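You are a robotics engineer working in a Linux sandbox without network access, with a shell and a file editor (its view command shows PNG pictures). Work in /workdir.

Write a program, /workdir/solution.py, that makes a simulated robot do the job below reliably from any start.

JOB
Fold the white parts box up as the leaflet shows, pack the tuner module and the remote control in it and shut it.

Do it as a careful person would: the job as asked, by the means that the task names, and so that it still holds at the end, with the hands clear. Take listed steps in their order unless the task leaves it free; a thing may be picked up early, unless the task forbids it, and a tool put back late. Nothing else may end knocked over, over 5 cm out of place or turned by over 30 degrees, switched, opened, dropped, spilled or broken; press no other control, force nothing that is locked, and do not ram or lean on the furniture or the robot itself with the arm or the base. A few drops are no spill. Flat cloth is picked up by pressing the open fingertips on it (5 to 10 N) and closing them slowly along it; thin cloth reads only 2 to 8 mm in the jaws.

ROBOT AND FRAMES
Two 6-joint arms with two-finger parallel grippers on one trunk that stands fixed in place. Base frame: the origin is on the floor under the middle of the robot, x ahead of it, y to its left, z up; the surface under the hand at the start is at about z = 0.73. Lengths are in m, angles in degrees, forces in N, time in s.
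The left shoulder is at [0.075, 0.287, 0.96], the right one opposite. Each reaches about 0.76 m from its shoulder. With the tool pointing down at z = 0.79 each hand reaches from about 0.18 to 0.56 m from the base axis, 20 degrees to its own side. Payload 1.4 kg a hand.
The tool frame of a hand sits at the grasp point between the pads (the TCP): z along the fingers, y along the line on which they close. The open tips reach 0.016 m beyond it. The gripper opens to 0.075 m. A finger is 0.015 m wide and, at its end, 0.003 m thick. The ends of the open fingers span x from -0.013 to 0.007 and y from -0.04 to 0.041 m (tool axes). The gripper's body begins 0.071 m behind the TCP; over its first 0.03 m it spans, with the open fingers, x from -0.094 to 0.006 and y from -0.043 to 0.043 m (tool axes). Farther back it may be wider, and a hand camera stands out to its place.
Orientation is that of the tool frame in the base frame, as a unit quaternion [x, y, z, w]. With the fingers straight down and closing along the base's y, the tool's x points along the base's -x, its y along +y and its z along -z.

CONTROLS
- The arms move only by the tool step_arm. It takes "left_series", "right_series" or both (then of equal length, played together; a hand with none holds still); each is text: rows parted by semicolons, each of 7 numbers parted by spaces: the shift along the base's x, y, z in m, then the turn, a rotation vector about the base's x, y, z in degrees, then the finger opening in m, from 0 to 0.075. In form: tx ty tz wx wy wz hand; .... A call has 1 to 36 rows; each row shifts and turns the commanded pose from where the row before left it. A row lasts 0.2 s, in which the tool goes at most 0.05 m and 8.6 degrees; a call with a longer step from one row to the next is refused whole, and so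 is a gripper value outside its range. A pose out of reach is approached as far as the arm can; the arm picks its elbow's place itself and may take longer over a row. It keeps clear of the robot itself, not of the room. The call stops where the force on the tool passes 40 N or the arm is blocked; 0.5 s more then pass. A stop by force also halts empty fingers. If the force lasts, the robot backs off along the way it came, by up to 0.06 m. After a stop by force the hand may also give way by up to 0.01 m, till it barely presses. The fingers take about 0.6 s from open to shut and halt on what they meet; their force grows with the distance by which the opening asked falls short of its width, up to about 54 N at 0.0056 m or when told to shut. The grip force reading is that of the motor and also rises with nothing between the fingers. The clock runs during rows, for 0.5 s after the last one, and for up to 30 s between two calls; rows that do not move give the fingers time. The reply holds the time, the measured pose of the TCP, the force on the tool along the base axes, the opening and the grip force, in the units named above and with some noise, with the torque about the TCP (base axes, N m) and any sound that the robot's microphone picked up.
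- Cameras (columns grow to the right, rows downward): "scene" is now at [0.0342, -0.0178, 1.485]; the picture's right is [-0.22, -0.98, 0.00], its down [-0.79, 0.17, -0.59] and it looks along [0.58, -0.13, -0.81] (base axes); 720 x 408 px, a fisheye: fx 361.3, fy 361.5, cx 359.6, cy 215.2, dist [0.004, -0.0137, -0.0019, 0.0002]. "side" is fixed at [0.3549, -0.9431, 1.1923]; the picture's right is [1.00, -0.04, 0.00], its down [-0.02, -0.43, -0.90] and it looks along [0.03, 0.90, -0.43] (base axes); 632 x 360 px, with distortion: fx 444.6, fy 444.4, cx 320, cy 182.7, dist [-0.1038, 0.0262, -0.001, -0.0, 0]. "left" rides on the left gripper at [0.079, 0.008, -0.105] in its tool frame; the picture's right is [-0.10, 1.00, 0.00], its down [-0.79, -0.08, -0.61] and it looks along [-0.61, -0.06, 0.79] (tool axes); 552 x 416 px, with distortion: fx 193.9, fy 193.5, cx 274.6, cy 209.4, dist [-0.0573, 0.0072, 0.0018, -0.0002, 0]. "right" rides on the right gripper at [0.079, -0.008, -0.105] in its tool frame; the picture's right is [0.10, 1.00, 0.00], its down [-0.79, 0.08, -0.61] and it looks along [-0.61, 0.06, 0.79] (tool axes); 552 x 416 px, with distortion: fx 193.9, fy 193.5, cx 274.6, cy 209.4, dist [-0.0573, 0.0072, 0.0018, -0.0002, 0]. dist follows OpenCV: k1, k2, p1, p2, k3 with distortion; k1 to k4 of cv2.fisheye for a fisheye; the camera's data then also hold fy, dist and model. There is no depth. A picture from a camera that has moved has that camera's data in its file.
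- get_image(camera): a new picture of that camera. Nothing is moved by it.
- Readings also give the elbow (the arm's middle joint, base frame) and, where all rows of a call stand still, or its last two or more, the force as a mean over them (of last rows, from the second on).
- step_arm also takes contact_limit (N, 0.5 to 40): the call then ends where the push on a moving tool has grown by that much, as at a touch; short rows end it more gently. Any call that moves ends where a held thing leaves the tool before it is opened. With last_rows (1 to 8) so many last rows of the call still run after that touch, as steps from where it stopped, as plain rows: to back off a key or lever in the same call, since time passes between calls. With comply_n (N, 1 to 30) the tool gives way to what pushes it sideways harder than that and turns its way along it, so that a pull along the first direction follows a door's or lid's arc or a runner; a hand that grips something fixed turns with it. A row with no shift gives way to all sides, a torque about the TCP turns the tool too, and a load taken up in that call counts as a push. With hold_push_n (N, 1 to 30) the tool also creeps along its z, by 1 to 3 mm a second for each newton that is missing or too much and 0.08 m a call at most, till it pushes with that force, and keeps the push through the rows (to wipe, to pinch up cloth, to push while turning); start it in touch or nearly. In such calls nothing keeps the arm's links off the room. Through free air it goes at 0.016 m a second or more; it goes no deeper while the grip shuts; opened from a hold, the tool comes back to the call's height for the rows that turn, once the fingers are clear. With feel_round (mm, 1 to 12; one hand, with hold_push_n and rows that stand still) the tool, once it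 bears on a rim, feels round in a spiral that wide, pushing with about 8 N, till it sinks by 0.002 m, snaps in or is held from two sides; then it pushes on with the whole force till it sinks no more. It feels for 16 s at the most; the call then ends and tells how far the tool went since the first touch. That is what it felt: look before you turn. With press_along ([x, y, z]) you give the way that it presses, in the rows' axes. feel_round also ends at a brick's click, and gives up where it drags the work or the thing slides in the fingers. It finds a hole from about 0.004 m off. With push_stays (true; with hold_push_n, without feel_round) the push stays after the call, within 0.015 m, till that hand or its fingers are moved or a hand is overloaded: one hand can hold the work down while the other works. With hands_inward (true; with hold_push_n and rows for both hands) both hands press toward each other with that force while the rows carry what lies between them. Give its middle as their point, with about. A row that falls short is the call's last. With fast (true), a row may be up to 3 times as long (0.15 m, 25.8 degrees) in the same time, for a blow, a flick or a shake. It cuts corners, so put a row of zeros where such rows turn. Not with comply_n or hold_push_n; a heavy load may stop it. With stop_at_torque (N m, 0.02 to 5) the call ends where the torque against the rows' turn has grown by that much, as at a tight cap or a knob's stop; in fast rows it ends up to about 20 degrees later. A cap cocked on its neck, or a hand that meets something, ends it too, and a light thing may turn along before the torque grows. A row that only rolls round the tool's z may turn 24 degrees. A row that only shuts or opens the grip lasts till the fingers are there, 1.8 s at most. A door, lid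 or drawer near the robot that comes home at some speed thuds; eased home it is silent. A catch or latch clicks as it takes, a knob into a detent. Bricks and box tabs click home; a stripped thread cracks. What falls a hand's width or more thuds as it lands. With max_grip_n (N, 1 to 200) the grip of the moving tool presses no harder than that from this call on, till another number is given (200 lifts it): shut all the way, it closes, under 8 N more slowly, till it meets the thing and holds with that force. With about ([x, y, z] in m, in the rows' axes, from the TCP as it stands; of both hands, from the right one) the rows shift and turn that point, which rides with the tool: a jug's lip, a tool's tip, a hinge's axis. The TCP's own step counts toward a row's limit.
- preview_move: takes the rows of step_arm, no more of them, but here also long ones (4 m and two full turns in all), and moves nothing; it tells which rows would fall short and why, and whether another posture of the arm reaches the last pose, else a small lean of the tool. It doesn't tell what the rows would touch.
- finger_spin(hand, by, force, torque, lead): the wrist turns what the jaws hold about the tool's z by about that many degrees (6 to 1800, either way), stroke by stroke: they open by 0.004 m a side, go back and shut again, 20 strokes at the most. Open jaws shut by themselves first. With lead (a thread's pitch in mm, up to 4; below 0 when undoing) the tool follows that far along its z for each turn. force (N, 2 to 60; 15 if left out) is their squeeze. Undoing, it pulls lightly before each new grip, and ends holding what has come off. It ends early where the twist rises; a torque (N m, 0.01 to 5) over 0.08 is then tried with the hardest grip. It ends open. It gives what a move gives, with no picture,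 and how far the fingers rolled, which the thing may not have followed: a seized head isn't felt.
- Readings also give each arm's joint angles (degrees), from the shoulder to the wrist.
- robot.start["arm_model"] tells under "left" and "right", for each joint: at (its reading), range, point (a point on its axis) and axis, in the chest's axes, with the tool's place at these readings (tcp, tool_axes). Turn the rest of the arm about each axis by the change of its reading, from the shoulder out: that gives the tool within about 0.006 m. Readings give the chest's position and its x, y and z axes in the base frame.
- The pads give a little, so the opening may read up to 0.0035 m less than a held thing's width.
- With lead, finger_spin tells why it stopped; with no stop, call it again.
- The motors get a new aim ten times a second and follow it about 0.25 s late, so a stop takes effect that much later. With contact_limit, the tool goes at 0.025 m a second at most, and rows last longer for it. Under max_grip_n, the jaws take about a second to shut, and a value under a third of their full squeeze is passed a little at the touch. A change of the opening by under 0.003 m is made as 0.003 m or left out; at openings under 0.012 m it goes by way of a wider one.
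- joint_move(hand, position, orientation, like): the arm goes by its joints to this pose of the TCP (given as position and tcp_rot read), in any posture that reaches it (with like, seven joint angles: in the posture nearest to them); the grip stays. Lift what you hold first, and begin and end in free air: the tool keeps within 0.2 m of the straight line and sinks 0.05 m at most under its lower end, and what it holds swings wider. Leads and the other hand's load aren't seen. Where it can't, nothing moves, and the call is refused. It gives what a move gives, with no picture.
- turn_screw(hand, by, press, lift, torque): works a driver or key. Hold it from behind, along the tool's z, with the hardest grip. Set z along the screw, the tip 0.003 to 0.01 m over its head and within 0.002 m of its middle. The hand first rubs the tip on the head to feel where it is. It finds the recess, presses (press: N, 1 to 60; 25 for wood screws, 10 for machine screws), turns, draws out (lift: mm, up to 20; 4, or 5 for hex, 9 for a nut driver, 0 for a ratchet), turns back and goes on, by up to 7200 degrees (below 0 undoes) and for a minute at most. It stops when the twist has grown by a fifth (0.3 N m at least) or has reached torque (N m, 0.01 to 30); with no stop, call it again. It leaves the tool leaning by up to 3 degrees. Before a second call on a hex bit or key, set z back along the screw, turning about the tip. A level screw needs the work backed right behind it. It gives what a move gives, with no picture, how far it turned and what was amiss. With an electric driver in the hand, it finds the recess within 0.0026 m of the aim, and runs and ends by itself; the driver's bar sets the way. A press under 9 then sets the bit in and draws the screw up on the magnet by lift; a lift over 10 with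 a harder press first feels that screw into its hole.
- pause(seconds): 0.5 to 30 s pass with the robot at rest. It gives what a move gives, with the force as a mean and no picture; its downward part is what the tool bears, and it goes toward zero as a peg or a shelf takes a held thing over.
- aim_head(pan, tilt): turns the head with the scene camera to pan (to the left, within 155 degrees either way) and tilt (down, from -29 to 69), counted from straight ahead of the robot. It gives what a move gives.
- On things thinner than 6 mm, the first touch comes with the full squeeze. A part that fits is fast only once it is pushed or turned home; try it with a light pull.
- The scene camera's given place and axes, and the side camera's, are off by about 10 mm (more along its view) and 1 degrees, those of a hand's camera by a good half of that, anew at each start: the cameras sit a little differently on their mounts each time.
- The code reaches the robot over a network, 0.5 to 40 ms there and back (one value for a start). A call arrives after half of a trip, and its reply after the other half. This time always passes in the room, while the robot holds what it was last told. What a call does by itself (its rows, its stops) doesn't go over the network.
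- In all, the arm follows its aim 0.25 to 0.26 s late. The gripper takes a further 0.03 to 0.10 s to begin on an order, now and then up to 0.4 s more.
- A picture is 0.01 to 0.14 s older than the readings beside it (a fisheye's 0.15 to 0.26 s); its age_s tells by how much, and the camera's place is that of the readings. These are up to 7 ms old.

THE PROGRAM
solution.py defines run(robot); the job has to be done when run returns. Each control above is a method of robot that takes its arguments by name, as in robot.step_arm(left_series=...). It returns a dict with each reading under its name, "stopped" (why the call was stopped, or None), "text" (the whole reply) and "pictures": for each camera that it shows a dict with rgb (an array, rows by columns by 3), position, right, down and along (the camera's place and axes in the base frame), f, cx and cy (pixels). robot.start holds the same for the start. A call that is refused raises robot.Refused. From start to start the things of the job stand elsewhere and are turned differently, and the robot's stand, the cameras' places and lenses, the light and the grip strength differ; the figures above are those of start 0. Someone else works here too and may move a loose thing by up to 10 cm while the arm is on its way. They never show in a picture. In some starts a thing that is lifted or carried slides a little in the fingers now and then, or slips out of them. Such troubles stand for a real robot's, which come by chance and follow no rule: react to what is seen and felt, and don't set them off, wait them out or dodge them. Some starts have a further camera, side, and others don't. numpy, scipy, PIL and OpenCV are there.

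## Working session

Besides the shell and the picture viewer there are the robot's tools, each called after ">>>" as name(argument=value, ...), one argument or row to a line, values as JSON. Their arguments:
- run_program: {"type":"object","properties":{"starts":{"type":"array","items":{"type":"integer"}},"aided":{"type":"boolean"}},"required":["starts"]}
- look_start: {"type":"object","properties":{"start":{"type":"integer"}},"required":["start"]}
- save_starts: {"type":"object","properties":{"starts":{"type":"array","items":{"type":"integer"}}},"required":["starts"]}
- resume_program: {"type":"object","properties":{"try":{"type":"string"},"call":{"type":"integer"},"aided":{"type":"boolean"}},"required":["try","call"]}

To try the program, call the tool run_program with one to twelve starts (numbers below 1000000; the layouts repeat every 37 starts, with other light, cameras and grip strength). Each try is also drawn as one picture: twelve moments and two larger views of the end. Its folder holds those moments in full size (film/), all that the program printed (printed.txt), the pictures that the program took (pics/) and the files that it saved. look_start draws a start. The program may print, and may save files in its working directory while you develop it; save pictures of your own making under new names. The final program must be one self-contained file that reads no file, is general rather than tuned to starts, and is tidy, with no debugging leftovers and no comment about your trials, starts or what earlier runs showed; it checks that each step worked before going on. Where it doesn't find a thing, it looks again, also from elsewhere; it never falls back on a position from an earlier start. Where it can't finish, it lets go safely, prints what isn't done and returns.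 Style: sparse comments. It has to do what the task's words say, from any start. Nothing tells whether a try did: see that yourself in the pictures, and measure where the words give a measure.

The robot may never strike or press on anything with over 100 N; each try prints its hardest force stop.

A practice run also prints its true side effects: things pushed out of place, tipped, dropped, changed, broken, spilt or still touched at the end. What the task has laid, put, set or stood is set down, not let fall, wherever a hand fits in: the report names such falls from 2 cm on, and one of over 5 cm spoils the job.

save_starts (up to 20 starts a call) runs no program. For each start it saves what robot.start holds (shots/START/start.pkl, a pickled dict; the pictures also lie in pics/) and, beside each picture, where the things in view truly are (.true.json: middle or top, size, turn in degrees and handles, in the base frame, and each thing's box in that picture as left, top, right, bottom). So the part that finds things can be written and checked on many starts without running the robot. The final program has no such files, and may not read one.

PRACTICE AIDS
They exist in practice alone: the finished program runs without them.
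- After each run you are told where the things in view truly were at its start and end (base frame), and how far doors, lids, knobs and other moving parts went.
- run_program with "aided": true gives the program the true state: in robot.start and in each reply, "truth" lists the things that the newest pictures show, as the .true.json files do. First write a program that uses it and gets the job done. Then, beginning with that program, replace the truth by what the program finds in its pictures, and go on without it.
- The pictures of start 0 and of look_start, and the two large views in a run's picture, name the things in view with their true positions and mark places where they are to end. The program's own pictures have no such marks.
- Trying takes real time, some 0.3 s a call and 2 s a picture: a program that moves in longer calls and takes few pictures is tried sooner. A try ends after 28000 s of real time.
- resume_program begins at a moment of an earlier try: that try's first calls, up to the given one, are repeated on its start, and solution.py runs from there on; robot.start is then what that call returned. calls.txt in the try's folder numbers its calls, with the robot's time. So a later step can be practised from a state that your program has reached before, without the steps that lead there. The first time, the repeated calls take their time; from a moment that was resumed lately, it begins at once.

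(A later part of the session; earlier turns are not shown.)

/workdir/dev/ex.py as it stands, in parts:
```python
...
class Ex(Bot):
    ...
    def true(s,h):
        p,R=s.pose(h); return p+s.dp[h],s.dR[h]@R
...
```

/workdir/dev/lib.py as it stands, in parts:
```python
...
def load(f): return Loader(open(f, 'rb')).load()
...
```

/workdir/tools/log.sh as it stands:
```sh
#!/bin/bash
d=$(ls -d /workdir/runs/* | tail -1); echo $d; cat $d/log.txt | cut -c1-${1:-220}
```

```bash
cd /workdir; tools/log.sh 200 | sed 's/np.float64//g' | tail -40; cat src/e_plan.py src/z_debug.py
```

```text
/workdir/runs/059_start7
422 LID right (0, 1, 0) (0, 1, 0) 1 |
   425 VISION left False 0.44 -1.8 -3.5 -0.1 {}
   429 VISION right False 0.29 -0.6 -0.9 -0.1 {}
431 over | r tip -0 29 87 err -0 -1 -1 F 0 -1 -3 g 0.0 HOLD 0.7 | lid 58 back 91
432 ready | l tip -0 -96 123 err -0 -1 0 F 0 0 -1 g 0.0 HOLD 3.3 |
433 58 54 1 | l tip -1 -87 112 err -1 1 -1 F 0 2 -3 g 0.0 HOLD 2.1 | flap 51
433  | r tip -0 28 87 err -0 -2 -1 F 0 -2 -1 g 0.0 HOLD 4.1 |
434 58 85 1 | l tip -1 -71 92 err -1 1 1 F -0 3 -0 g 0.0 HOLD 1.8 | flap 83
434  | r tip -1 28 88 err -1 -2 0 F 0 -2 -1 g 0.0 HOLD 0.7 |
435 57 110 1 | l tip -1 -50 83 err -1 2 -2 F 1 4 -1 g 0.0 HOLD 1.8 | flap 110
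435  | r tip -1 28 88 err -1 -3 0 F -0 -2 -1 g 0.0 HOLD 2.5 |
436 58 110 1 | l tip -1 -51 82 err -1 2 -0 F -0 3 -0 g 0.0 HOLD 2.6 |
436  | r tip -0 27 87 err -0 -3 0 F 0 -3 -3 g 0.0 HOLD 2.2 |
438 64 4 350 | r tip -0 27 86 err -0 -1 3 F 0 -4 -9 g 0.0 HOLD 0.5 |
438  | l tip -1 -51 81 err -1 2 -1 F -0 3 -0 g 0.0 HOLD 8.6 |
439 70 4 500 | r tip 0 23 76 err 0 -2 -2 F 0 -4 -10 g 0.0 HOLD 0.4 | lid 71 flap 112
439  | l tip -1 -52 80 err -1 1 -3 F 0 3 0 g 0.0 |
440 76 4 650 | r tip -0 24 70 err -0 0 -3 F 0 -4 -13 g 0.0 HOLD -0.2 | lid 80 back 88 flap 108
440  | l tip -1 -54 78 err -1 -1 -4 F 0 3 1 g 0.0 |
441 tucked | r tip 1 21 62 err 1 -1 -8 F 1 -1 -3 g 0.0 | RBear 93 lid 90 flap 89 LBear 92
443 shut | l tip 5 -45 53 err 5 -6 -8 F -0 0 -9 g 0.0 HOLD 6.3 | top 81 inner 99 lid 94 flap 85
445 one off | l tip 5 -45 53 err 5 -6 -8 F -0 0 -9 g 0.0 |
446 eased | l tip 1 -37 67 err 1 1 -2 F 0 -1 2 g 0.0 |
447 both off | l tip -0 -62 141 err -0 0 -2 F -0 -1 4 g 0.0 |
450 end {'back': 88.2, 'lid': 94.6, 'flap': 84.2} |


# ---------------------------------------------------------------- choosing postures

class Option:
    """One way to do a step: the room that the arm takes for it, and its least margin (1 is ample)."""

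    def __init__(self, rig, hand, key, ways, card, cost=0.0, passing=()):
        self.hand, self.key, self.cost = hand, key, cost
        self.margin, rooms = 1.2, []
        arm, upper = rig.arms[hand], np.s_[len(HAND):len(HAND) + 5]
        for way in ways:
            q = arm.joints(way)
            if q is None:
                self.margin = -9
                break
            aim = q + arm.strain(q, way)
            self.limit((np.minimum(q, aim) - LOW) / 10, (HIGH - np.maximum(q, aim)) / 10, (min(q[2], aim[2]) - 30) / 20)
            if self.margin < 0:
                self.margin -= 1
                break
            balls = arm_balls(hand, q + arm.error, way.opening)
            gripper = balls[:len(HAND)]
            self.limit(chest_gap(np.delete(balls, upper, 0)) / 20,
                       (rig.belief.table[1] + 0.35 * (balls[:, 2] - TABLE) - balls[:, 0] - balls[:, 3]) / 15,
                       (gripper[:, 2] - gripper[:, 3] - TABLE - 3)[HAND[:, 2] < -30] / 10)
            if len(card):
                self.limit((cdist(gripper[:, :3], card).min(1) - gripper[:, 3]) / 12)
            rooms.append(balls)
            if way.force.any():
                # The robot keeps its commanded pose clear of itself, and takes a far one for being blocked.
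                rooms.append(np.delete(arm_balls(hand, aim, way.opening), np.s_[BARE:upper.stop], 0))
                (p, R), (far, turned) = forward(hand, q), forward(hand, aim)
                stretch = max(norm(far - p) / 130, norm(rotvec(turned @ R.T)) / 23.5)
                self.limit(chest_gap(rooms[-1]) / 20, ((1.7 if way in passing else 1) - stretch) / 0.2)
        self.room = np.concatenate(rooms) if self.margin > -1 else None

    def limit(self, *margins):
        self.margin = min(self.margin, *map(np.min, margins))

    @property
    def worth(self):
        return 3 * min(self.margin, 1) - self.cost


def best(options):
    return max(options, key=lambda option: option.worth)


def best_pair(workers, holders):
    """The worth and margin of the best two options that keep the arms apart, and the two."""
    workers, holders = (sorted((o for o in options if o.margin > -1), key=lambda o: -o.worth)
                        for options in (workers, holders))
    found = (-np.inf, -9, None, None)
    for a in workers:
        for b in holders:
            if min(a.worth - b.cost, b.worth - a.cost) > found[0]:
                margin = min(a.margin, b.margin, gap(a.room, b.room) / 25, 1)
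                found = max(found, (3 * margin - a.cost - b.cost, margin, a, b), key=lambda f: f[0])
    return found


def holding(box, key, push=0.0):
    """Shut fingers that press on a spot of the box."""
    spot, toward, tilt, camera = key
    return Way(box.point(*spot), attitude(toward + camera, toward, tilt), TIP, 0.0, -Z * push)


def holders(rig, hand, spots, card, push=18):
    box, side = rig.box, 1 if hand == 'left' else -1
    keys = itertools.product(spots, side * vec(50, 90, 130), (10, 25, 40), (0, -45, 45, -90, 90))
    return [Option(rig, hand, key, [holding(box, key, push)], card, key[2] / 100 + spots.index(key[0]) * 0.03) for key in keys]


def with_holder(rig, workers, spots, card, push=18):
    """The best of these options together with a hold by the other hand."""
    found = [(-np.inf, -9, None, None)]
    for hand in HANDS:
        own = [option for option in workers if option.hand == hand and option.margin > 0]
        if own:
            found.append(best_pair(own, holders(rig, other(hand), spots, card, push)))
    return max(found, key=lambda f: f[0])[1:]


def hold(rig, option, push=18):
    hand, key = option.hand, option.key
    rig.approach(hand, holding(rig.box, key).moved(Z * 75))
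    way = holding(rig.box, key)
    rig.go(hand, way.moved(Z * 6), way.moved(Z * 2), way, way.but(force=-Z * push))


def release(rig, hand):
    way = rig.arms[hand].way.but(force=ZERO, torque=ZERO)
    up = -way.R[:, 2]
    rig.go(hand, way, way.moved(Z * 8), way.moved(Z * 8 + up * 70))


# ================================================================ debugging
import os, pickle, sys, time
np.set_printoptions(precision=1, suppress=True, linewidth=200)
TRUE = {'front wall': 'front', 'wall top': 'top', 'inner wall': 'inner', 'back wall': 'back', 'lid flap': 'flap',
        'right lid wing': 'right wing', 'left lid wing': 'left wing'}
class D: calls = 0; angles = {}; pose = None; things = {}; shown = {}; cheat = True; tilt = 0; t0 = time.time(); z = 0
def short(n): return ''.join(w[0].upper() for w in n.split()[:-1]) + n.split()[-1]
def fmt(v, d=0): return ' '.join('%.*f' % (d, x) for x in v)
def take(reply):
    for t in reply.get('truth') or []:
        n = t['name'][16:]; n = TRUE.get(n, n)
        if t['name'] == 'white parts box': D.pose = vec(t['centre'][0] * 1000, t['centre'][1] * 1000, t['yaw']); D.tilt = t['tilt']; D.z = t['centre'][2] * 1000 - 731
        elif t['name'].startswith('white parts box') and 'now' in t: D.angles[n] = t['now']
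        else: D.things[t['name']] = t
def note(rig, hand, *words):
    out = [D.calls, *words]
    if hand:
        a = rig.arms[hand]; b = rig.box; w = a.here(); J = jacobian(hand, a.q, a.way.tip)[:3]; W = 1 / (FRICTION * STIFFNESS + 30)
        F = np.linalg.lstsq(np.r_[J.T * W[:, None], np.eye(3) / 20], np.r_[STIFFNESS * (inverse(hand, *a.command) - a.q) * W, ZERO], rcond=None)[0]
        out += ['|', hand[0], 'tip', fmt((w.p - b.origin) @ b.axes), 'err', fmt((w.p - a.way.p) @ b.axes), 'F', fmt(F @ b.axes), 'g %.1f' % a.width]
        if rig.arms[other(hand)].way.force.any() and rig.reply[other(hand) + '_force'][2] < 9: out += ['HOLD', rig.reply[other(hand) + '_force'][2]]
    ch = {n: v for n, v in D.angles.items() if abs(v - D.shown.get(n, 0)) > 1.5}; D.shown.update(ch)
    out += ['|', *('%s %.0f' % (short(n), v) for n, v in ch.items())]
    if D.pose is not None:
        d = D.pose - D.shown.get('pose', D.pose); d[2] = wrap(d[2])
        if abs(d).max() > 2 or D.tilt > 1.5: out += ['| box moved', fmt(d), 'tilt %.0f' % D.tilt]
        if abs(d).max() > 2 or 'pose' not in D.shown: D.shown['pose'] = D.pose
    print(*out)
def save(rig):
    os.makedirs('st', exist_ok=True)
    pickle.dump(({k: v for k, v in vars(rig).items() if k not in ('robot', 'reply')}, {k: v for k, v in vars(D).items() if k[0] != '_'}), open('st/%d.pkl' % D.calls, 'wb'))
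_call, _attempt, _rest, _glance, _picture = Rig.call, Rig.attempt, Rig.rest, Rig.glance, Rig.picture
def call(rig, control, **kw):
    r = _call(rig, control, **kw); D.calls += 1; take(r)
    extra = [l[:170] for l in r['text'].split('\n') if 'left_position' in r and not l.startswith(('left_', 'right_', 'time', 'chest', 'head', 'left joints', 'right joints', 'stops so far'))]
    if extra: print('  ', D.calls, '>>', extra, [fmt(r[h + '_force']) for h in HANDS] if r['stopped'] else '')
    return r
def attempt(rig, *a, **k): r = _attempt(rig, *a, **k); save(rig); return r
def rest(rig, hand): _rest(rig, hand); save(rig)
def picture(rig, name):
    cam = _picture(rig, name); c = copy.copy(cam); del c.red, c.blue, c.grey, c.light, c.warmth
    pickle.dump(dict(cam=c, name=name, q={h: a.q for h, a in rig.arms.items()}, width={h: a.width for h, a in rig.arms.items()}, belief=rig.belief, balls=rig.blockers(name), angles=dict(D.angles), pose=D.pose, things=D.things), open('p_%03d_%s.pkl' % (D.calls, name), 'wb'))
    D.last = cam; return cam
def cheat(rig, sigma=2):
    B = rig.belief; i = np.arange(18, 21); B.P[i], B.P[:, i] = 0, 0; B.x[i] = D.pose; B.P[i, i] = np.square([sigma, sigma, sigma / 3])
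    for n, v in D.angles.items(): B.expect(n, v, 2 if v > 2 else 0.3)
def glance(rig, name, **kw):
    before = copy.deepcopy((rig.belief.x, rig.belief.P)); found = _glance(rig, name, **kw)
    if D.pose is None: return found
    d = rig.belief.x[18:21] - D.pose; d[2] = wrap(d[2]); A = rig.box.angles
    fresh = [TRUE.get(t['name'][16:], t['name'][16:]) for t in rig.reply.get('truth') or []]
    bad = {short(n): '%.0f/%.0f' % (A[n], v) for n, v in D.angles.items() if abs(A[n] - v) > 4 and n not in ('top', 'inner')}
    if abs(A['top'] + A['inner'] - D.angles.get('top', 0) - D.angles.get('inner', 0)) > 5: bad['roll'] = '%.0f+%.0f' % (A['top'], A['inner'])
    if not found or bad or abs(d[:2]).max() > 9 or abs(d[2]) > 4:
        print('  ', D.calls, 'VISION', name, found, '%.2f' % rig.belief.share, fmt(d, 1), bad)
        if D.cheat:
            rig.belief.x, rig.belief.P = before; cheat(rig); q = rig.arms[name].q if name in HANDS else None
            rig.belief.update(name, D.last, q, rig.blockers(name)); found = True
            for arm in rig.arms.values():
                if not arm.way.force.any(): arm.way = arm.here()
    return found
Rig.call, Rig.attempt, Rig.rest, Rig.glance, Rig.picture = call, attempt, rest, glance, picture
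class Loader(pickle.Unpickler):
    def find_class(self, module, name): return globals()[name] if name in ('Belief', 'Arm', 'Way', 'Camera', 'Option', 'Thing', 'Shape') else super().find_class(module, name)
def load(f): return Loader(open(f, 'rb')).load()
def begin(robot, state=None):
    sys.stdout = open('log.txt', 'w', buffering=1)
    import types; sys.modules.setdefault(Rig.__module__, types.SimpleNamespace(**globals()))
    if not state:
        take(robot.start); return Rig(robot)
    rig = Rig.__new__(Rig); rig.carrying = None; rig.heard = ''; a, d = load('/workdir/runs/%s/st/%d.pkl' % state); vars(rig).update(a)
    for k, v in d.items(): setattr(D, k, v)
    rig.robot, rig.reply = robot, robot.start; take(robot.start)
    for arm in rig.arms.values(): arm.read(robot.start)
    return rig

def overlay(cam, shape, balls, scale=2):
    e = Outline(cam, shape, balls, (180, 570)); off, found = e.measure(cam, 2); im = cv2.resize(cam.rgb[..., ::-1], None, fx=scale, fy=scale, interpolation=cv2.INTER_CUBIC).copy()
    for p, o, f in zip(e.at, off, found): cv2.circle(im, tuple(np.round((p + 0.5) * scale - 0.5).astype(int).tolist()), 1, (0, 200, 0) if f and abs(o) < 1.2 else (255, 100, 0) if f else (0, 0, 255), -1)
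    return im

def true_thing(name):
    t = Thing(name, *{'tuner module': (84, 17, -19), 'remote control': (120, 16, 32)}[name]); T = D.things[name]
    t.p, t.yaw = vec(T['centre'][0] * 1000, T['centre'][1] * 1000, TABLE), T['yaw'] + 90
    return t
def step(f, rig, *a):
    try: f(rig, *a)
    except Trouble as e:
        print('TROUBLE', e)
        for h in sorted(HANDS, key=lambda h: rig.arms[h].way.force[2] < -10):
            try: release(rig, h); rig.rest(h); rig.park(h)
            except Trouble as e: print('TROUBLE again', e)
```

View /workdir/runs/059_start7/film.png

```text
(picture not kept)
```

```bash
cd /workdir; cat src/f_fold.py src/g_walls.py src/h_pack.py
```

```text
# ---------------------------------------------------------------- folding with one hand

class Edge:
    """A panel with a free edge: its crease's middle, the way out from there, its width, places to take it."""

    def __init__(self, middle, out, width, places):
        self.middle, self.out, self.width, self.places = vec(*middle, 0), out, width, places
        self.along = np.cross(Z, out)


EDGES = {'top': Edge((0, -129.6), -Y, 63.4, (0, -15, 15)), 'flap': Edge((0, 262.6), Y, 49.6, (0, -40, 40)),
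         'right side': Edge((96.5, 0), X, 58.2, (0, -45, 45)), 'left side': Edge((-96.5, 0), -X, 58.2, (0, -45, 45)),
         'right wing': Edge((92, 213), X, 50.1, (0, -10, 10)), 'left wing': Edge((-92, 213), -X, 50.1, (0, -10, 10))}
LEAN = 45.0
KEPT = 0.49, 0.6
CREEP = 0.025


def pinching(box, edge, key, inset, lean=-2.5, opening=OPEN, push=0.0, torque=0.0, height=CARD, squeeze=0.0):
    """One fingertip on the parent panel, so far inside the crease, with the hand leaning inward."""
    place, side, pitch = key
    along = box.way(*edge.along)
    camera = azimuth(along * side)
    R = rot(-along * lean) @ attitude(camera, camera, pitch)
    tip = TIP + (6 * np.sign(pitch), -np.sign(R[:, 1] @ box.way(*edge.out)) * opening / 2, 0)
    spot = box.point(*(edge.middle + edge.along * place - edge.out * inset + Z * height))
    return Way(spot, R, tip, opening - squeeze, -Z * push, -along * torque)


def plan_fold(rig, box, name):
    edge, card, options = EDGES[name], box.standing(family(name)), []
    states = [(12, -2.5, OPEN, 22, -500), (12, 25, 60, 19, 250), (15, LEAN, 60, 19, 250), (25, LEAN, 20, 19, 250)]
    for hand, *key in itertools.product(HANDS, edge.places, (1, -1), (-25, -12, 0, 12, 25)):
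        ways = [pinching(box, edge, key, *state) for state in states[:2 if name == 'top' else 4]]
        options.append(Option(rig, hand, key, ways, card, abs(key[2]) / 33 + abs(key[0]) / 66, ways[1:]))
    return best(options)


def angle_of(box, name):
    return box.angles[name] + box.angles['inner'] * (name == 'top') + box.angles['back'] * (name == 'lid')


def expect_fold(rig, name, angle, sigma):
    if name == 'top':
        rig.belief.expect('top', angle / 2, 3)
        rig.belief.expect('inner', angle / 2, sigma)
    else:
        rig.belief.expect(name, angle, sigma)
    rig.belief.doubt(SLOTS['box'], (4, 4, 1.5))


def inset_for(edge, angle):
    return min(69 - edge.width * cos(angle) - CARD * sin(angle), 0.85 * edge.width)


def dwell(angle, top, aim):
    """How long to hold a crease at the top angle for it to creep to its aim, rather too briefly."""
    left = angle + 4 if angle > 0.42 * top else max(min(top * KEPT[1], top - 25), angle)
    return float(np.clip((aim - left) / ((top - left) * CREEP), 0, 2 if top < aim + 10 else 12))


def pinch(rig, hand, name, key, aim, most):
    """Pins the parent panel with one finger and bends the panel up with the other."""
    box, edge = rig.box, EDGES[name]
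    angle, width = angle_of(box, name), edge.width
    inset = inset_for(edge, angle)

    def way(*state, **more):
        return pinching(box, edge, key, inset, *state, **more)

    def opening(lean, angle):
        if angle < 90 + lean:
            return inset * cos(lean) + width * cos(angle - lean) + 1.5
        return (inset * sin(angle) + CARD) / sin(angle - lean)

    def carried(lean):
        """The panel's angle while its edge sticks to the outer pad."""
        return lean + np.degrees(np.arcsin(min((width * sin(angle) + inset * sin(lean)) / width, 1))) - 0.001

    first, torque = (-2.5, -500) if angle < 8 else (0, 0)
    slides = carried(most) > most + 50
    if slides:
        top = min(aim / KEPT[1], 90 + most + np.degrees(np.arcsin(inset * cos(most) / width)), 165)
        end = opening(most, top)
    else:
        top, end = carried(most), opening(most, carried(most)) - 4
    wait = dwell(angle, top, aim) if most < LEAN else 0
    bite = 7 if angle < 8 else 5
    rows = [way(first, height=z) for z in (5, 3, 2)]
    rows += [way(first, OPEN, 22 * t, torque * t) for t in np.linspace(0.2, 1, 5)]
    rig.play({hand: rows}, max_grip_n=16 if angle < 25 else 13)
    rows = [way(first, opening(0, carried(0)), 22, torque, squeeze=bite)] * 2
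    for lean in np.linspace(first, most, int((most - first) / 7) + 2)[1:]:
        span = max(opening(lean, carried(lean)), end)
        rows.append(way(lean, span, 20, 250, squeeze=min(bite + 2, span - end + 5 * (not slides))))
    if slides:
        rows += [way(most, g, 20, 250, squeeze=min(bite, g - end)) for g in np.linspace(span, end, 8)[1:]]
    rows += [rows[-1]] * (1 + int(wait * 5))
    back = [(most, end + 10, 16), (most, end + 22, 13), (most - 7, end + 35, 11), (most - 14, end + 48, 9), (most - 21, OPEN, 7)]
    rows += [way(lean, min(g, OPEN), push) for lean, g, push in back]
    rows += through(rows[-1], way(12, OPEN, 3), way(5, height=6))
    if rig.attempt({hand: rows})[0]:
        here = rig.arms[hand].way.at(rows[0].tip * (1, rig.arms[hand].width / rows[0].opening, 1))
        rig.play({hand: [here.but(opening=g, tip=here.tip * (1, g / here.opening, 1)) for g in np.linspace(here.opening + 10, OPEN, 4)]})
    rig.go(hand, way(height=14), way(height=70), way(height=75).moved(box.way(*edge.out) * -40 * (top > 110)), max_grip_n=200)
    note(rig, hand, 'pinch from %.0f inset %.0f top %.0f end %.0f wait %.1f' % (angle, inset, top, end, wait))  #D
    expect_fold(rig, name, min(max(min(top - 17, top * KEPT[0]), angle) + wait * (top - angle) * CREEP, aim), 12)


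def fold(rig, name, least, aim):
    """Bends a panel, pinch by pinch, till it stays at the least angle."""
    edge, option = EDGES[name], plan_fold(rig, rig.box, name)
    note(rig, None, 'FOLD', name, option.hand, option.key, round(option.margin, 2))  #D
    if option.margin < 0:
        raise Trouble(f'the {name} is out of reach')
    hand, key = option.hand, option.key

    def hover(height):
        return pinching(rig.box, edge, key, inset_for(edge, angle_of(rig.box, name)), height=height)
    rig.park(other(hand))
    rig.approach(hand, hover(75))
    for _ in range(9):
        if angle_of(rig.box, name) >= least:
            return
        rig.go(hand, hover(70), hover(14))
        rig.look(hand)
        rig.go(hand, hover(8))
        pinch(rig, hand, name, key, aim, LEAN if aim > 30 else 28)
        rig.look(hand)


# ---------------------------------------------------------------- folding with two hands

STIFF = 0.014
HOLDS = {'side': [(-55, y) for y in (0, -50, 50)] + [(x, y) for y in (-100, 100, -160, 160) for x in (-50, 0)],
         'wing': [(x, y) for y in (240, 195, 150, 100) for x in (-60, 0)],
         'flap': [(x, y) for y in (145, 175) for x in (0, -60, 60)]}
CREASING = {'side': (149, 14), 'wing': (166, 0), 'flap': (176, 2)}


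def pressing(box, name, key, angle, off=0.0, load=0.0, weight=0.0):
    """Shut fingers against a panel at this angle: on its edge while it is low, then on its outer face."""
    edge, (place, camera, lean, pitch) = EDGES[name], key
    out, along = box.way(*edge.out), box.way(*edge.along)
    R = rot(along * lean) @ rot(out * pitch) @ attitude(azimuth(-out) + camera)
    up, inward = out * cos(angle) + Z * sin(angle), Z * cos(angle) - out * sin(angle)
    rim = box.point(*(edge.middle + edge.along * place + Z * CARD / 2)) + up * edge.width - inward * (CARD / 2 + off)
    shank = max(angle, 90 - lean)
    spot = rim - (out * cos(shank) + Z * sin(shank)) * 11
    tip = TIP + np.clip(3 * (R.T @ (inward if angle > 90 else -out)), -1, 1) * (6, 3, 0)
    spring = STIFF * np.ptp(PANELS[name][3] @ edge.along[:2]) * (12 + 0.47 * angle) / (edge.width - 11)
    return Way(spot, R, tip, 0.0, inward * load * spring - (Z + out * 0.15) * weight)


def plan_press(rig, box, name):
    edge, card, workers, kind = EDGES[name], box.standing(family(name)), [], name.split()[-1]
    top, weight = CREASING[kind]
    for hand, *key in itertools.product(HANDS, edge.places, range(-135, 181, 45), (-10, 5), (0, -25, 25)):
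        ways = [pressing(box, name, key, *state) for state in ((55, 12), (110, 0, 1), (top, 0, 1, weight))]
        cost = 0.2 * (key[2] < 0) + abs(key[3]) / 60 + abs(key[0]) / 300 + 0.4 * (abs(key[1]) > 90)
        workers.append(Option(rig, hand, key, ways, card, cost))
    swept = np.concatenate([box.folded({name: angle}).standing() for angle in (90, 130, top)])
    return with_holder(rig, workers, [(x * (edge.out[0] or 1), y, CARD) for x, y in HOLDS[kind]], swept)


def press_over(rig, name):
    """Pushes a panel over and holds it down till its crease has set, while the other hand holds the box."""
    margin, worker, holder = plan_press(rig, rig.box, name)
    if margin < 0:
        raise Trouble(f'the {name} is out of reach')
    hand, key, (top, weight) = worker.hand, worker.key, CREASING[name.split()[-1]]
    note(rig, None, 'PRESS', name, hand, key, holder.key, round(margin, 2))  #D

    def way(*state):
        return pressing(rig.box, name, key, *state)
    rig.park(hand)
    hold(rig, holder)
    rig.approach(hand, way(rig.box.angles[name], 14).moved(Z * 45))
    angle = rig.box.angles[name]
    rows = through(rig.arms[hand].way, way(angle, 14).moved(Z * 12), way(angle, 12), way(angle))
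    rows += [way(a, 0, min((a - angle) / 30, 1)) for a in np.linspace(angle, top - 9, 11)[1:]]
    rig.play({hand: rows + line(rows[-1], way(top, 0, 1, weight), 5)})
    rig.call('pause', seconds=7)
    note(rig, hand, 'pressed')  #D
    rows = line(rig.arms[hand].way, way(top - 12, 0, 0.8), 5)
    rows += [way(a, 0, 0.8 * max(a - 100, 0) / (top - 112)) for a in np.linspace(top - 12, 75, 9)[1:]]
    rig.play({hand: rows + through(rows[-1], way(75, 5).moved(Z * 45))})
    note(rig, hand, 'up')  #D
    rig.belief.expect(name, 0.595 * top, 8)
    for child in family(name)[1:]:
        rig.belief.expect(child, -11, 4)
    rig.look(hand)
    rig.park(hand)
    release(rig, holder.hand)


def corner(ear):
    return (1 if 'right' in ear else -1), (1 if 'back' in ear else -1)


def sweeping(box, ear, key, angle, slack=14.0, height=24.0, out=0.0, push=0.0):
    """One finger against an ear at this angle, the other outside the ear's side wall."""
    (s, t), (side, pitch, lean, twist) = corner(ear), key
    R = rot(box.way(0, s) * lean) @ attitude(azimuth(box.way(0, -t * side)) + twist, azimuth(box.way(0, t)), pitch)
    opening, normal = 6 + slack + 42 * sin(angle), vec(s * cos(angle), t * sin(angle), 0)
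    tip = TIP + (6 * side, -np.sign(R[:, 1] @ box.way(s, 0)) * (opening / 2 + 3 * (angle < 90)), 0)
    spot = vec(s * (98 + out - 42 * sin(angle)), t * (68.3 + 42 * cos(angle)), height) + normal * CARD / 2
    return Way(box.point(*spot), R, tip, opening, box.way(*-normal * push))


def cracking(box, ear, key, angle, height=14.0, out=0.0, push=0.0):
    """The outer pad against the ear. Pushed any higher, the side wall tips in and the ear jams on the floor."""
    way = sweeping(box, ear, key, angle, 0, height, out, push).moved(box.way(0, corner(ear)[1] * 6 * cos(angle)))
    return way.but(opening=45.0, tip=vec(way.tip[0], -np.sign(way.tip[1]) * 22.5, way.tip[2]))


def plan_ear(rig, box, ear):
    card, workers = box.standing(family(PANELS[ear][0])), []
    slants = [(1, -12, 12), (-1, 30, 12)] + [(*slant, lean) for slant in ((1, 0), (1, 15), (1, 30), (-1, 41)) for lean in (3, 12)]
    for hand, (side, pitch, lean), twist in itertools.product(HANDS, slants, (0, -20, 20)):
        key = side, pitch, lean, twist
        ways = [cracking(box, ear, key, 0, out=25), cracking(box, ear, key, 60), sweeping(box, ear, key, 90, push=2),
                sweeping(box, ear, key, 160, 0)]
        cost = abs(pitch - (8 if side > 0 else 35)) / 60 + 0.4 * (side < 0) + abs(lean - 6) / 50 + abs(twist) / 50
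        workers.append(Option(rig, hand, key, ways, card, cost))
    if box.angles['front'] > 60: return with_holder(rig, workers, [(-corner(ear)[0] * x, y, CARD) for x in (20, 45) for y in (-10, -25)], box.standing())  #D
    return with_holder(rig, workers, [(0, -corner(ear)[1] * y, CARD) for y in (50, 100, 150)], box.standing())


def right_wall(rig, hand, ear, key):
    """Pushes a side wall in till its ears stand on the floor. The crease's friction keeps it there."""
    (s, t), box = corner(ear), rig.box
    R = sweeping(box, ear, key, 90).R
    tip = TIP + (6 * key[0], np.sign(R[:, 1] @ box.way(s, 0)) * 20, 0)

    def way(out, height, push=0.0):
        return Way(box.point(s * (98 + out), t * 30, height), R, tip, 40.0, box.way(-s * push, 0))
    rig.go(hand, way(22, 85), way(22, 60), way(20, 42), way(10, 42, 1), way(3, 42, 2), way(0, 42, 3), way(-1, 42, 3.5))
    note(rig, hand, 'nudged')  #D
    rig.go(hand, way(0, 42, 1.5), way(3, 42), way(14, 42), way(14, 85))
    note(rig, hand, 'left')  #D
    rig.belief.expect(PANELS[ear][0], 89, 3)


def fold_ear(rig, ear, least):
    """Sweeps an ear round and squeezes it against its side wall, while the other hand holds the box."""
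    margin, worker, holder = plan_ear(rig, rig.box, ear)
    if margin < 0:
        raise Trouble(f'the {ear} is out of reach')
    hand, key, wall, top = worker.hand, worker.key, PANELS[ear][0], 167 if 'back' in ear else 150
    note(rig, None, 'EAR', ear, hand, key, holder.key, round(margin, 2))  #D

    def way(*state, **more):
        return sweeping(rig.box, ear, key, *state, **more)

    def astride(angle, *state):
        return cracking(rig.box, ear, key, angle, *state)
    rig.park(hand)
    hold(rig, holder)
    rig.approach(hand, astride(0, 85, -25))
    for k in range(4):
        angle = rig.box.angles[ear]
        if k and angle >= least:
            break
        if angle < 30:
            above = astride(angle, 85, 25)
            rig.play({hand: line(rig.arms[hand].way, above) + line(above, astride(angle, 8, 20), 5)
                      + [astride(angle, 7, 10)] + [astride(a, 7 + a / 5, 0, 2) for a in np.linspace(angle, 70, 8)]})
            note(rig, hand, 'cracked')  #D
            rig.go(hand, astride(45, 20), astride(35, 24, 8), astride(35, 85, 8))
        wait, out, start = 8, 24 * np.tan(np.radians(key[2])), np.clip(angle - 35, 0, 45)
        rows = line(rig.arms[hand].way, way(start, 0, 85, 10)) + line(way(start, 0, 85, 10), way(start, 0, 14, 10), 5)
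        rows += [way(a, min(a / 6, 8), 12 + a / 10, push=2) for a in np.linspace(start, 120, 10)]
        rows += [way(120 + (top - 120) * t, 8 * (1 - t), out=out * t, push=2 * (1 - t)) for t in np.linspace(0.2, 1, 5)]
        rig.play({hand: rows + [rows[-1]] * 2})
        note(rig, hand, 'top, wait %.1f' % wait)  #D
        rig.call('pause', seconds=wait)
        rows = [way(a, 3 + (top - a) / 10, out=out) for a in np.linspace(top, 60, 9)]
        above = way(55, 16, 85, out)
        rig.play({hand: rows + through(rows[-1], above, above.moved(rig.box.way(corner(ear)[0] * -35, 0)))})
        note(rig, hand, 'up')  #D
        rig.belief.expect(ear, 0.58 * top, 12)
        rig.belief.expect(wall, 83, 5)
        rig.look(hand)
    if min(rig.box.angles[name] for name in family(wall)) > 60:
        right_wall(rig, hand, ear, key)
    rig.park(hand)
    release(rig, holder.hand)


def nudging(box, panel, key, y, lean, opening=0.0, push=0.0, ahead=0.0, facing=1):
    """The leading fingertip on a panel's outer face, at this y of the flat blank, the hand leaning outward."""
    (place, side, pitch), k, inward = key, NAMES.index(panel), box.way(0, facing)
    camera = azimuth(box.way(side, 0))
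    R = rot(np.cross(inward, Z) * lean) @ attitude(camera, camera, pitch)
    tip = TIP + (6 * np.sign(pitch), np.sign(R[:, 1] @ inward) * (opening / 2 + 1.5), 0)
    return Way(box.on(k, vec(place, y, 0)), R, tip, opening, box.R[k, :, 2] * push + inward * ahead)


NUDGES = list(itertools.product((0, -20, 20), (1, -1), (-25, -12, 0, 12, 25)))


def rolling(box, key, front, roll, reach, *state):
    return nudging(box.folded({'front': front, 'top': roll / 2, 'inner': roll / 2}), 'inner', key, -136.4 - reach, *state)


def plan_roll(rig, box):
    states = [(0, 12, 70, 40), (15, 27, 46, 40, 0, 3), (90, 40, 42, 22, 70, 3), (90, 100, 38, 18, 62, 4, 1),
              (90, 180, 42, 0, 10, 0, 4)]
    card = box.standing(family('front') + ['right front ear', 'left front ear'])
    swept = np.concatenate([box.folded({'front': 90, 'top': a, 'inner': a}).standing() for a in (20, 45)])
    workers = [Option(rig, hand, key, [rolling(box, key, *state) for state in states], card, abs(key[0]) / 100 + abs(key[2]) / 60)
               for hand in HANDS for key in NUDGES]
    return with_holder(rig, workers, [(x, y, CARD) for y in (35, 20, 50) for x in (0, -40, 40)], swept)


def between(*states, count):
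    """States that run evenly from each of these to the next."""
    return [state for a, b in zip(states, states[1:]) for state in np.linspace(a, b, count + 1)[1:]]


def rock_home(rig, hand, astride):
    """The tabs jam on the floor under a plain squeeze. Rocking the grip walks them to their slots."""
    def rocked(lean):
        return astride.but(R=rot(rig.box.way(lean, 0)) @ astride.R, opening=0.0, force=-Z * 4)
    rig.heard = ''
    rig.play({hand: [rocked(0)] * 4}, max_grip_n=25)
    for k in range(12):
        lean = 9 if rig.arms[hand].width > 15 else 7
        rig.go(hand, rocked(lean), rocked(-lean), rocked(0), max_grip_n=25 if k < 7 else 40)
        note(rig, hand, 'rocked')  #D
        if 'click' in rig.heard:
            break
    rig.go(hand, rocked(-6), rocked(0))
    free = astride.but(opening=30.0)
    rig.play({hand: [free] * 3 + line(free, free.moved(Z * 70), 4)}, max_grip_n=200)
    note(rig, hand, 'open')  #D
    return 'click' in rig.heard


def roll_front(rig):
    """Raises the front wall, rolls its top over the ears and squeezes the inner wall home."""
    margin, worker, holder = plan_roll(rig, rig.box)
    if margin < 0:
        raise Trouble('the front wall is out of reach')
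    hand, key = worker.hand, worker.key
    note(rig, None, 'ROLL', hand, key, holder.key, round(margin, 2))  #D

    def way(*state):
        return rolling(rig.box, key, *state)

    def entry():
        box = rig.box
        spot = way(box.angles['front'], angle_of(box, 'top'), 56, 40).moved(box.way(0, -14, -12))
        return spot.moved(Z * max(TABLE + 6 - spot.p[2], 0))
    rig.park(hand)
    hold(rig, holder)
    rig.approach(hand, entry().moved(rig.box.way(0, -15, 60)))
    rig.go(hand, entry().moved(rig.box.way(0, -8, 10)), entry())
    note(rig, hand, 'entry')  #D
    front, roll = rig.box.angles['front'], angle_of(rig.box, 'top')
    states = [(front, roll, 52, 40, 0, 0, 0), (max(front, 15), roll + 15, 48, 40, 0, 2, 0),
              (max(front, 45), roll + 22, 47, 35, 0, 2, 0), (max(front, 70), roll + 24, 46, 28, 35, 2, 0),
              (88, roll + 26, 46, 22, 70, 2.3, 0), (88, max(75, roll + 30), 44, 20, 72, 4, -1),
              (89, max(100, roll + 35), 44, 18, 66, 4.5, 0), (90, 122, 45, 12, 51, 4.5, 2), (90, 141, 44, 7, 38, 3, 3),
              (90, 153, 43, 3, 29, 1.5, 3), (90, 166, 41, 0, 18, 0, 2)]
    rig.go(hand, entry().moved(rig.box.way(0, 14)))
    rig.play({hand: [way(*state) for state in between(*states, count=5)]})
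    note(rig, hand, 'rolled')  #D
    locked = rock_home(rig, hand, way(90, 180, 42, 0, 10).at(TIP))
    for name, angle in (('front', 90), ('top', 82), ('inner', 98), ('right side', 89), ('left side', 89),
                        ('right front ear', 90), ('left front ear', 90)):
        rig.belief.expect(name, angle, 1)
    rig.park(hand)
    release(rig, holder.hand)


# ---------------------------------------------------------------- packing

class Thing:
    def __init__(self, name, length, height, place):
        self.name, self.length, self.height, self.place = name, length, height, place
        self.p, self.yaw = None, None


WIDTH = 42.0


def grasping(spot, camera, tilt, opening):
    return Way(spot + Z * 6, attitude(camera, camera, tilt), TIP, opening)


def plan_pack(rig, box, thing):
    options, card = [], box.cloud(family('front') + ['base', 'right back ear', 'left back ear'])
    for hand, take, put, tilt in itertools.product(HANDS, (0, 180), (0, 180), (20, 5, 35, -10, -25)):
        ways = [grasping(thing.p + Z * z, thing.yaw + take, tilt, OPEN) for z in (0, 70)]
        ways += [grasping(box.point(0, thing.place, z), box.yaw + put, tilt, WIDTH + 6) for z in (CARD, 80)]
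        options.append(Option(rig, hand, (take, put, tilt), ways, card[card[:, 2] > TABLE + 6], abs(tilt - 20) / 30))
    return best(options)


def pack(rig, thing):
    option = plan_pack(rig, rig.box, thing)
    if option.margin < 0:
        raise Trouble(f'the {thing.name} is out of reach')
    hand, (take, put, tilt) = option.hand, option.key
    note(rig, None, 'PACK', thing.name, hand, option.key, round(option.margin, 2))  #D
    rig.park(other(hand))
    grasp = grasping(thing.p, thing.yaw + take, tilt, OPEN)
    rig.travel({hand: grasp.moved(Z * 70)})
    rig.rest(hand)
    rig.go(hand, grasp.moved(Z * 25), grasp)
    grasp = grasp.but(opening=0.0)
    rig.play({hand: [grasp] * 7}, max_grip_n=25)
    note(rig, hand, 'grasped')  #D
    rig.go(hand, grasp.moved(Z * 40))

    def over(height):
        return grasping(rig.box.point(0, thing.place, CARD + height), rig.box.yaw + put, tilt, 0.0)
    rig.approach(hand, over(80))
    rig.go(hand, over(25), over(5), over(0), over(0).but(force=-Z * 4))
    note(rig, hand, 'put')  #D
    free = over(0).but(opening=WIDTH + 7)
    rig.play({hand: [free] * 3 + line(free, free.moved(Z * 80), 5)}, max_grip_n=200)
    note(rig, hand, 'free', D.things[thing.name])  #D
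```

```bash
cd /workdir; ls dev exp tools shots/0 shots/0/pics; cat tools/build.py tools/log.sh; cat /tmp/t.py | head -30; nproc; free -g
```

```text
dev:
__pycache__
bot.py
cam.py
core.py
ex.py
flatfit.py
kin.py
lib.py
model.py
mount.py
off.py
ops.py
plan.py
see.py

exp:
e.py

shots/0:
pics
start.pkl

shots/0/pics:
000_left.json
000_left.png
000_left.true.json
000_right.json
000_right.png
000_right.true.json
000_scene.json
000_scene.png
000_scene.true.json
000_side.json
000_side.png
000_side.true.json

tools:
build.py
crop.py
log.sh
mont.py
plot.py
rect.py
see.py
seeall.py
sheet.py
summ.py
import sys,glob,re
# build.py [experiment.py] : debug build; build.py final : strips the lines marked #D
src=''.join(open(f).read() for f in sorted(glob.glob('/workdir/src/[a-y]_*.py')))
if sys.argv[1:]==['final']:
    open('/workdir/solution.py','w').write(''.join(l for l in src.splitlines(True) if not l.rstrip().endswith('#D')))
else:
    dbg=open('/workdir/src/z_debug.py').read() if glob.glob('/workdir/src/z_debug.py') else ''
    open('/workdir/dev/lib.py','w').write(src+dbg)
    if sys.argv[1:]!=['lib']: open('/workdir/solution.py','w').write(src+dbg+''.join(open(f).read() for f in sys.argv[1:]))
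#!/bin/bash
d=$(ls -d /workdir/runs/* | tail -1); echo $d; cat $d/log.txt | cut -c1-${1:-220}
import sys; sys.path.insert(0,'/workdir/dev')
from lib import *
rig = Rig.__new__(Rig); a, d = load('/workdir/runs/055_start7/st/422.pkl'); vars(rig).update(a)
for k, v in d.items(): setattr(D, k, v)
box=rig.box
m,w,h=plan_lid(rig,box); print(m,w and (w.hand,w.key,w.margin,h.key,h.margin))
for st in [(66,44,0),(66,56,.7),(59,85,1),(58,112,1.1),(61,112,1)]:
    w=tucking(box,(0,1,0),*st); f=w.force@box.axes; v=shutting(box,(0,1,0),90,st[0],2+1.5*st[2],1+.25*st[2]); print(st,(w.p-box.origin)@box.axes,f,w.R[:,2]@box.axes,w.tip, v.force@box.axes)
2
               total        used        free      shared  buff/cache   available
Mem:               3           0           3           0           0           3
Swap:              0           0           0
```

```bash
cd /workdir; cat > /tmp/l.py <<'E'
import json,pickle,numpy as np
for s in range(37):
    T={}
    for c in ('scene','left','right','side'):
        try: j=json.load(open(f'shots/{s}/pics/000_{c}.true.json'))
        except Exception: continue
        for t in (j if isinstance(j,list) else j.get('things',j)):
            T.setdefault(t['name'],t)
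    st=pickle.load(open(f'shots/{s}/start.pkl','rb'))
    f=lambda n: ('%4.0f %4.0f %4.0f'%(T[n]['centre'][0]*1000,T[n]['centre'][1]*1000,T[n]['yaw'])) if n in T else '   -    -    -'
    others=[(n[:14],[round(v*1000) for v in t['centre'][:2]]) for n,t in T.items() if not n.startswith('white parts') and n not in('tuner module','remote control') and 'centre' in t]
    print(s,'box',f('white parts box'),'| tuner',f('tuner module'),'| remote',f('remote control'),'|',[round(v) for v in st['head pan, tilt']],'side' in st['pictures'], len(others), others[:1])
E
python /tmp/l.py; python - <<'E'
import json
print(json.dumps(json.load(open('/workdir/shots/0/pics/000_scene.true.json')))[:1500])
E
cat tools/mont.py tools/rect.py | head -60
```

```text
0 box  469   -8  152 | tuner  459  279 -118 | remote  363 -421  -89 | [-12, 54] True 0 []
1 box  414  189  145 | tuner  464  487   27 | remote  381 -241 -119 | [15, 69] True 0 []
2 box  371   95  134 | tuner  490  369  153 | remote  379 -312   47 | [30, 69] True 0 []
3 box  401  124  177 | tuner  420  398  146 | remote  313 -347  104 | [6, 52] True 8 [('spacer ring', [388, -485])]
4 box  436   11   -7 | tuner  457  448   76 | remote  334 -262 -118 | [-6, 53] True 0 []
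5 box  440  106  165 | tuner  508  433  137 | remote  445 -348   84 | [-13, 63] True 5 [('green magnet r', [338, -486])]
6 box  509  204  153 | tuner  332  457  175 | remote  436 -210 -101 | [26, 65] True 7 [('spacer ring', [438, -485])]
7 box  389   16  176 | tuner  520  301    4 | remote  381 -438  114 | [-29, 56] True 0 []
8 box  449  -49 -135 | tuner  345  237 -107 | remote  548 -387   84 | [-18, 58] True 4 [('green magnet r', [338, -536])]
9 box  521   99  152 | tuner  424  322   58 | remote  409 -240 -105 | [-6, 69] True 0 []
10 box  457   35  146 | tuner  327  401   84 | remote  605 -259  -77 | [16, 42] True 7 [('spacer ring', [388, -485])]
11 box  432  116 -175 | tuner  612  375  -98 | remote  613 -264  -35 | [8, 68] True 8 [('blue magnet ri', [388, -502])]
12 box  331  153 -146 | tuner  378  418   68 | remote  339 -262  -31 | [6, 69] True 7 [('spacer ring', [338, -385])]
13 box  508   72  163 | tuner  555  332 -135 | remote  612 -385  147 | [-2, 62] True 0 []
14 box  457  -13   -8 | tuner  299  371 -108 | remote  402 -348  -22 | [23, 46] True 0 []
15 box  521   59  168 | tuner  584  329   64 | remote  553 -365  137 | [14, 53] True 0 []
16 box  481  -44  176 | tuner  447  284 -138 | remote  540 -418 -130 | [-28, 38] True 0 []
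17 box  412   85  162 | tuner  307  477  -76 | remote  482 -312  -85 | [-10, 69] True 4 [('green magnet r', [288, -486])]
18 box  503   69 -166 | tuner  682  457 -112 | remote  593 -290   64 | [-3, 68] True 7 [('green magnet r', [438, -486])]
19 box  483   33  141 | tuner  369  255   -8 | remote  470 -301  -79 | [-24, 50] True 0 []
20 box  504  -22 -164 | tuner  412  381   31 | remote  464 -373 -146 | [-3, 41] True 0 []
21 box  430   -6  179 | tuner  430  393 -161 | remote  330 -397   53 | [18, 45] True 0 []
22 box  343  121 -169 | tuner  284  398  114 | remote  355 -360  110 | [9, 51] True 7 [('spacer ring', [338, -485])]
23 box  325   -8  -18 | tuner  242  325   53 | remote  457 -375   44 | [-5, 52] True 0 []
24 box  390   37 -160 | tuner  539  353  -89 | remote  416 -350   36 | [3, 45] True 0 []
25 box  319   10   10 | tuner  477  273   91 | remote  322 -358  150 | [1, 62] True 0 []
26 box  421   24  170 | tuner  430  408   99 | remote  637 -319    6 | [10, 54] True 3 [('green magnet r', [338, -536])]
27 box  388  -74    3 | tuner  289  336 -168 | remote  459 -367 -158 | [25, 69] True 0 []
28 box  423   64   -4 | tuner  454  512   54 | remote  493 -178 -111 | [32, 47] True 8 [('green magnet r', [338, -436])]
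29 box  483   95  162 | tuner  338  384  128 | remote  324 -302   -2 | [34, 69] True 0 []
30 box  496  124 -172 | tuner  424  393  -94 | remote  508 -285  146 | [16, 50] True 5 [('green magnet r', [388, -436])]
31 box  360  183   -3 | tuner  360  568  130 | remote  300 -132   57 | [13, 65] True 0 []
32 box  513  131  157 | tuner  592  454 -129 | remote  594 -278  115 | [24, 48] True 5 [('blue magnet ri', [388, -452])]
33 box  352    2    3 | tuner  586  417  154 | remote  520 -223 -102 | [22, 69] True 8 [('red magnet rin', [383, -500])]
34 box  309   12  -26 | tuner  259  376  -97 | remote  366 -325  -78 | [-15, 68] True 0 []
35 box  495  -36   12 | tuner  559  385  132 | remote  509 -469 -153 | [-14, 46] True 0 []
36 box  320   38   26 | tuner  374  543  111 | remote  483 -230  -74 | [38, 51] True 0 []
{"time_s": 0.0, "things": [{"name": "white parts box", "centre": [0.469, -0.008, 0.731], "size": [0.193, 0.143, 0.003], "yaw": 152.0, "tilt": 0, "foot_top_z": [0.73, 0.733], "box": [285, 225, 355, 307]}, {"name": "tuner module", "centre": [0.459, 0.279, 0.738], "size": [0.042, 0.084, 0.017], "yaw": -118.0, "tilt": 0, "foot_top_z": [0.73, 0.747]}, {"name": "white parts box inside", "top": [0.468, -0.009, 0.733], "size": [0.166, 0.106], "yaw": 152.0}, {"name": "remote control", "centre": [0.363, -0.421, 0.738], "size": [0.042, 0.12, 0.016], "yaw": -89.0, "tilt": 0, "foot_top_z": [0.73, 0.746], "box": [473, 241, 510, 288]}, {"name": "white parts box lid", "centre": [0.378, -0.182, 0.731], "moves": "turns", "axis": [-0.89, 0.46, 0.0], "pivot": [0.409, -0.123, 0.731], "now": 0.0, "shut_open": [90.0, 0.0], "box": [360, 244, 431, 326]}, {"name": "white parts box lid flap", "centre": [0.336, -0.262, 0.731], "handles": [[0.328, -0.278, 0.731]], "moves": "turns", "axis": [-0.89, 0.46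, 0.0], "pivot": [0.347, -0.24, 0.731], "now": -0.0, "shut_open": [90.0, 0.0], "box": [419, 256, 451, 324]}, {"name": "white parts box right lid wing", "centre": [0.275, -0.132, 0.731], "handles": [[0.251, -0.135, 0.731]], "moves": "turns", "axis": [0.46, 0.89, 0.0], "pivot": [0.296, -0.139, 0.731], "now": 0.0, "shut_open": [90.0, 0.0], "box": [363, 312, 416, 345]}, {"name": "white parts box back wall", "centre": [0.422, -0.097, 0.731], "moves": "turns", "axis": [-0.89, 0.46, 0.0], "pivot": [0.436, -0.071, 
import pickle,numpy as np,cv2,sys
ims=[]
cam=sys.argv[1]; a,b=int(sys.argv[2]),int(sys.argv[3])
for s in range(a,b):
    d=pickle.load(open(f'shots/{s}/start.pkl','rb'))
    if cam not in d['pictures']: continue
    im=d['pictures'][cam]['rgb'][:,:,::-1].copy()
    cv2.putText(im,str(s),(5,25),0,0.8,(0,0,255),2)
    ims.append(im)
while len(ims)%3: ims.append(ims[0]*0)
cv2.imwrite('view/m.png',np.vstack([np.hstack(ims[i:i+3]) for i in range(0,len(ims),3)]))
import sys; sys.path.insert(0,'/workdir/dev')
from bot import *
import cv2
def rect(c,cen,yaw,res=0.0004,z=0.733,xr=(-0.18,0.18),yr=(-0.22,0.34)):
    Y,X=np.meshgrid(np.arange(*yr,res),np.arange(*xr,res))
    P=np.stack([X,Y,0*X],-1)@Rz(yaw).T+[cen[0],cen[1],z]
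    uv=c.proj(P).astype(np.float32)
    return cv2.remap(np.ascontiguousarray(c.rgb[:,:,::-1]),uv[...,0],uv[...,1],cv2.INTER_CUBIC)
def grid(im,res=0.0004,xr=(-0.18,0.18),yr=(-0.22,0.34)):
    for y in (-0.1364,-0.1295,-0.0715,0.0715,0.1297,0.2626):
        u=int(round((y-yr[0])/res)); cv2.line(im,(u,0),(u,2000),(0,0,255),1)
    for x in (-0.0965,0.0965):
        v=int(round((x-xr[0])/res)); cv2.line(im,(0,v),(3000,v),(0,0,255),1)
    return im
if __name__=='__main__':
    outs=[]
    for n in ('14_left','08_left'):
        d=pickle.load(open(f'runs/004_start3/p_{n}.pkl','rb')); c=Cam(d['pic'])
        outs.append(grid(rect(c,[0.401,0.124],177)))
    cv2.imwrite('view/a.png',np.vstack(outs))
```

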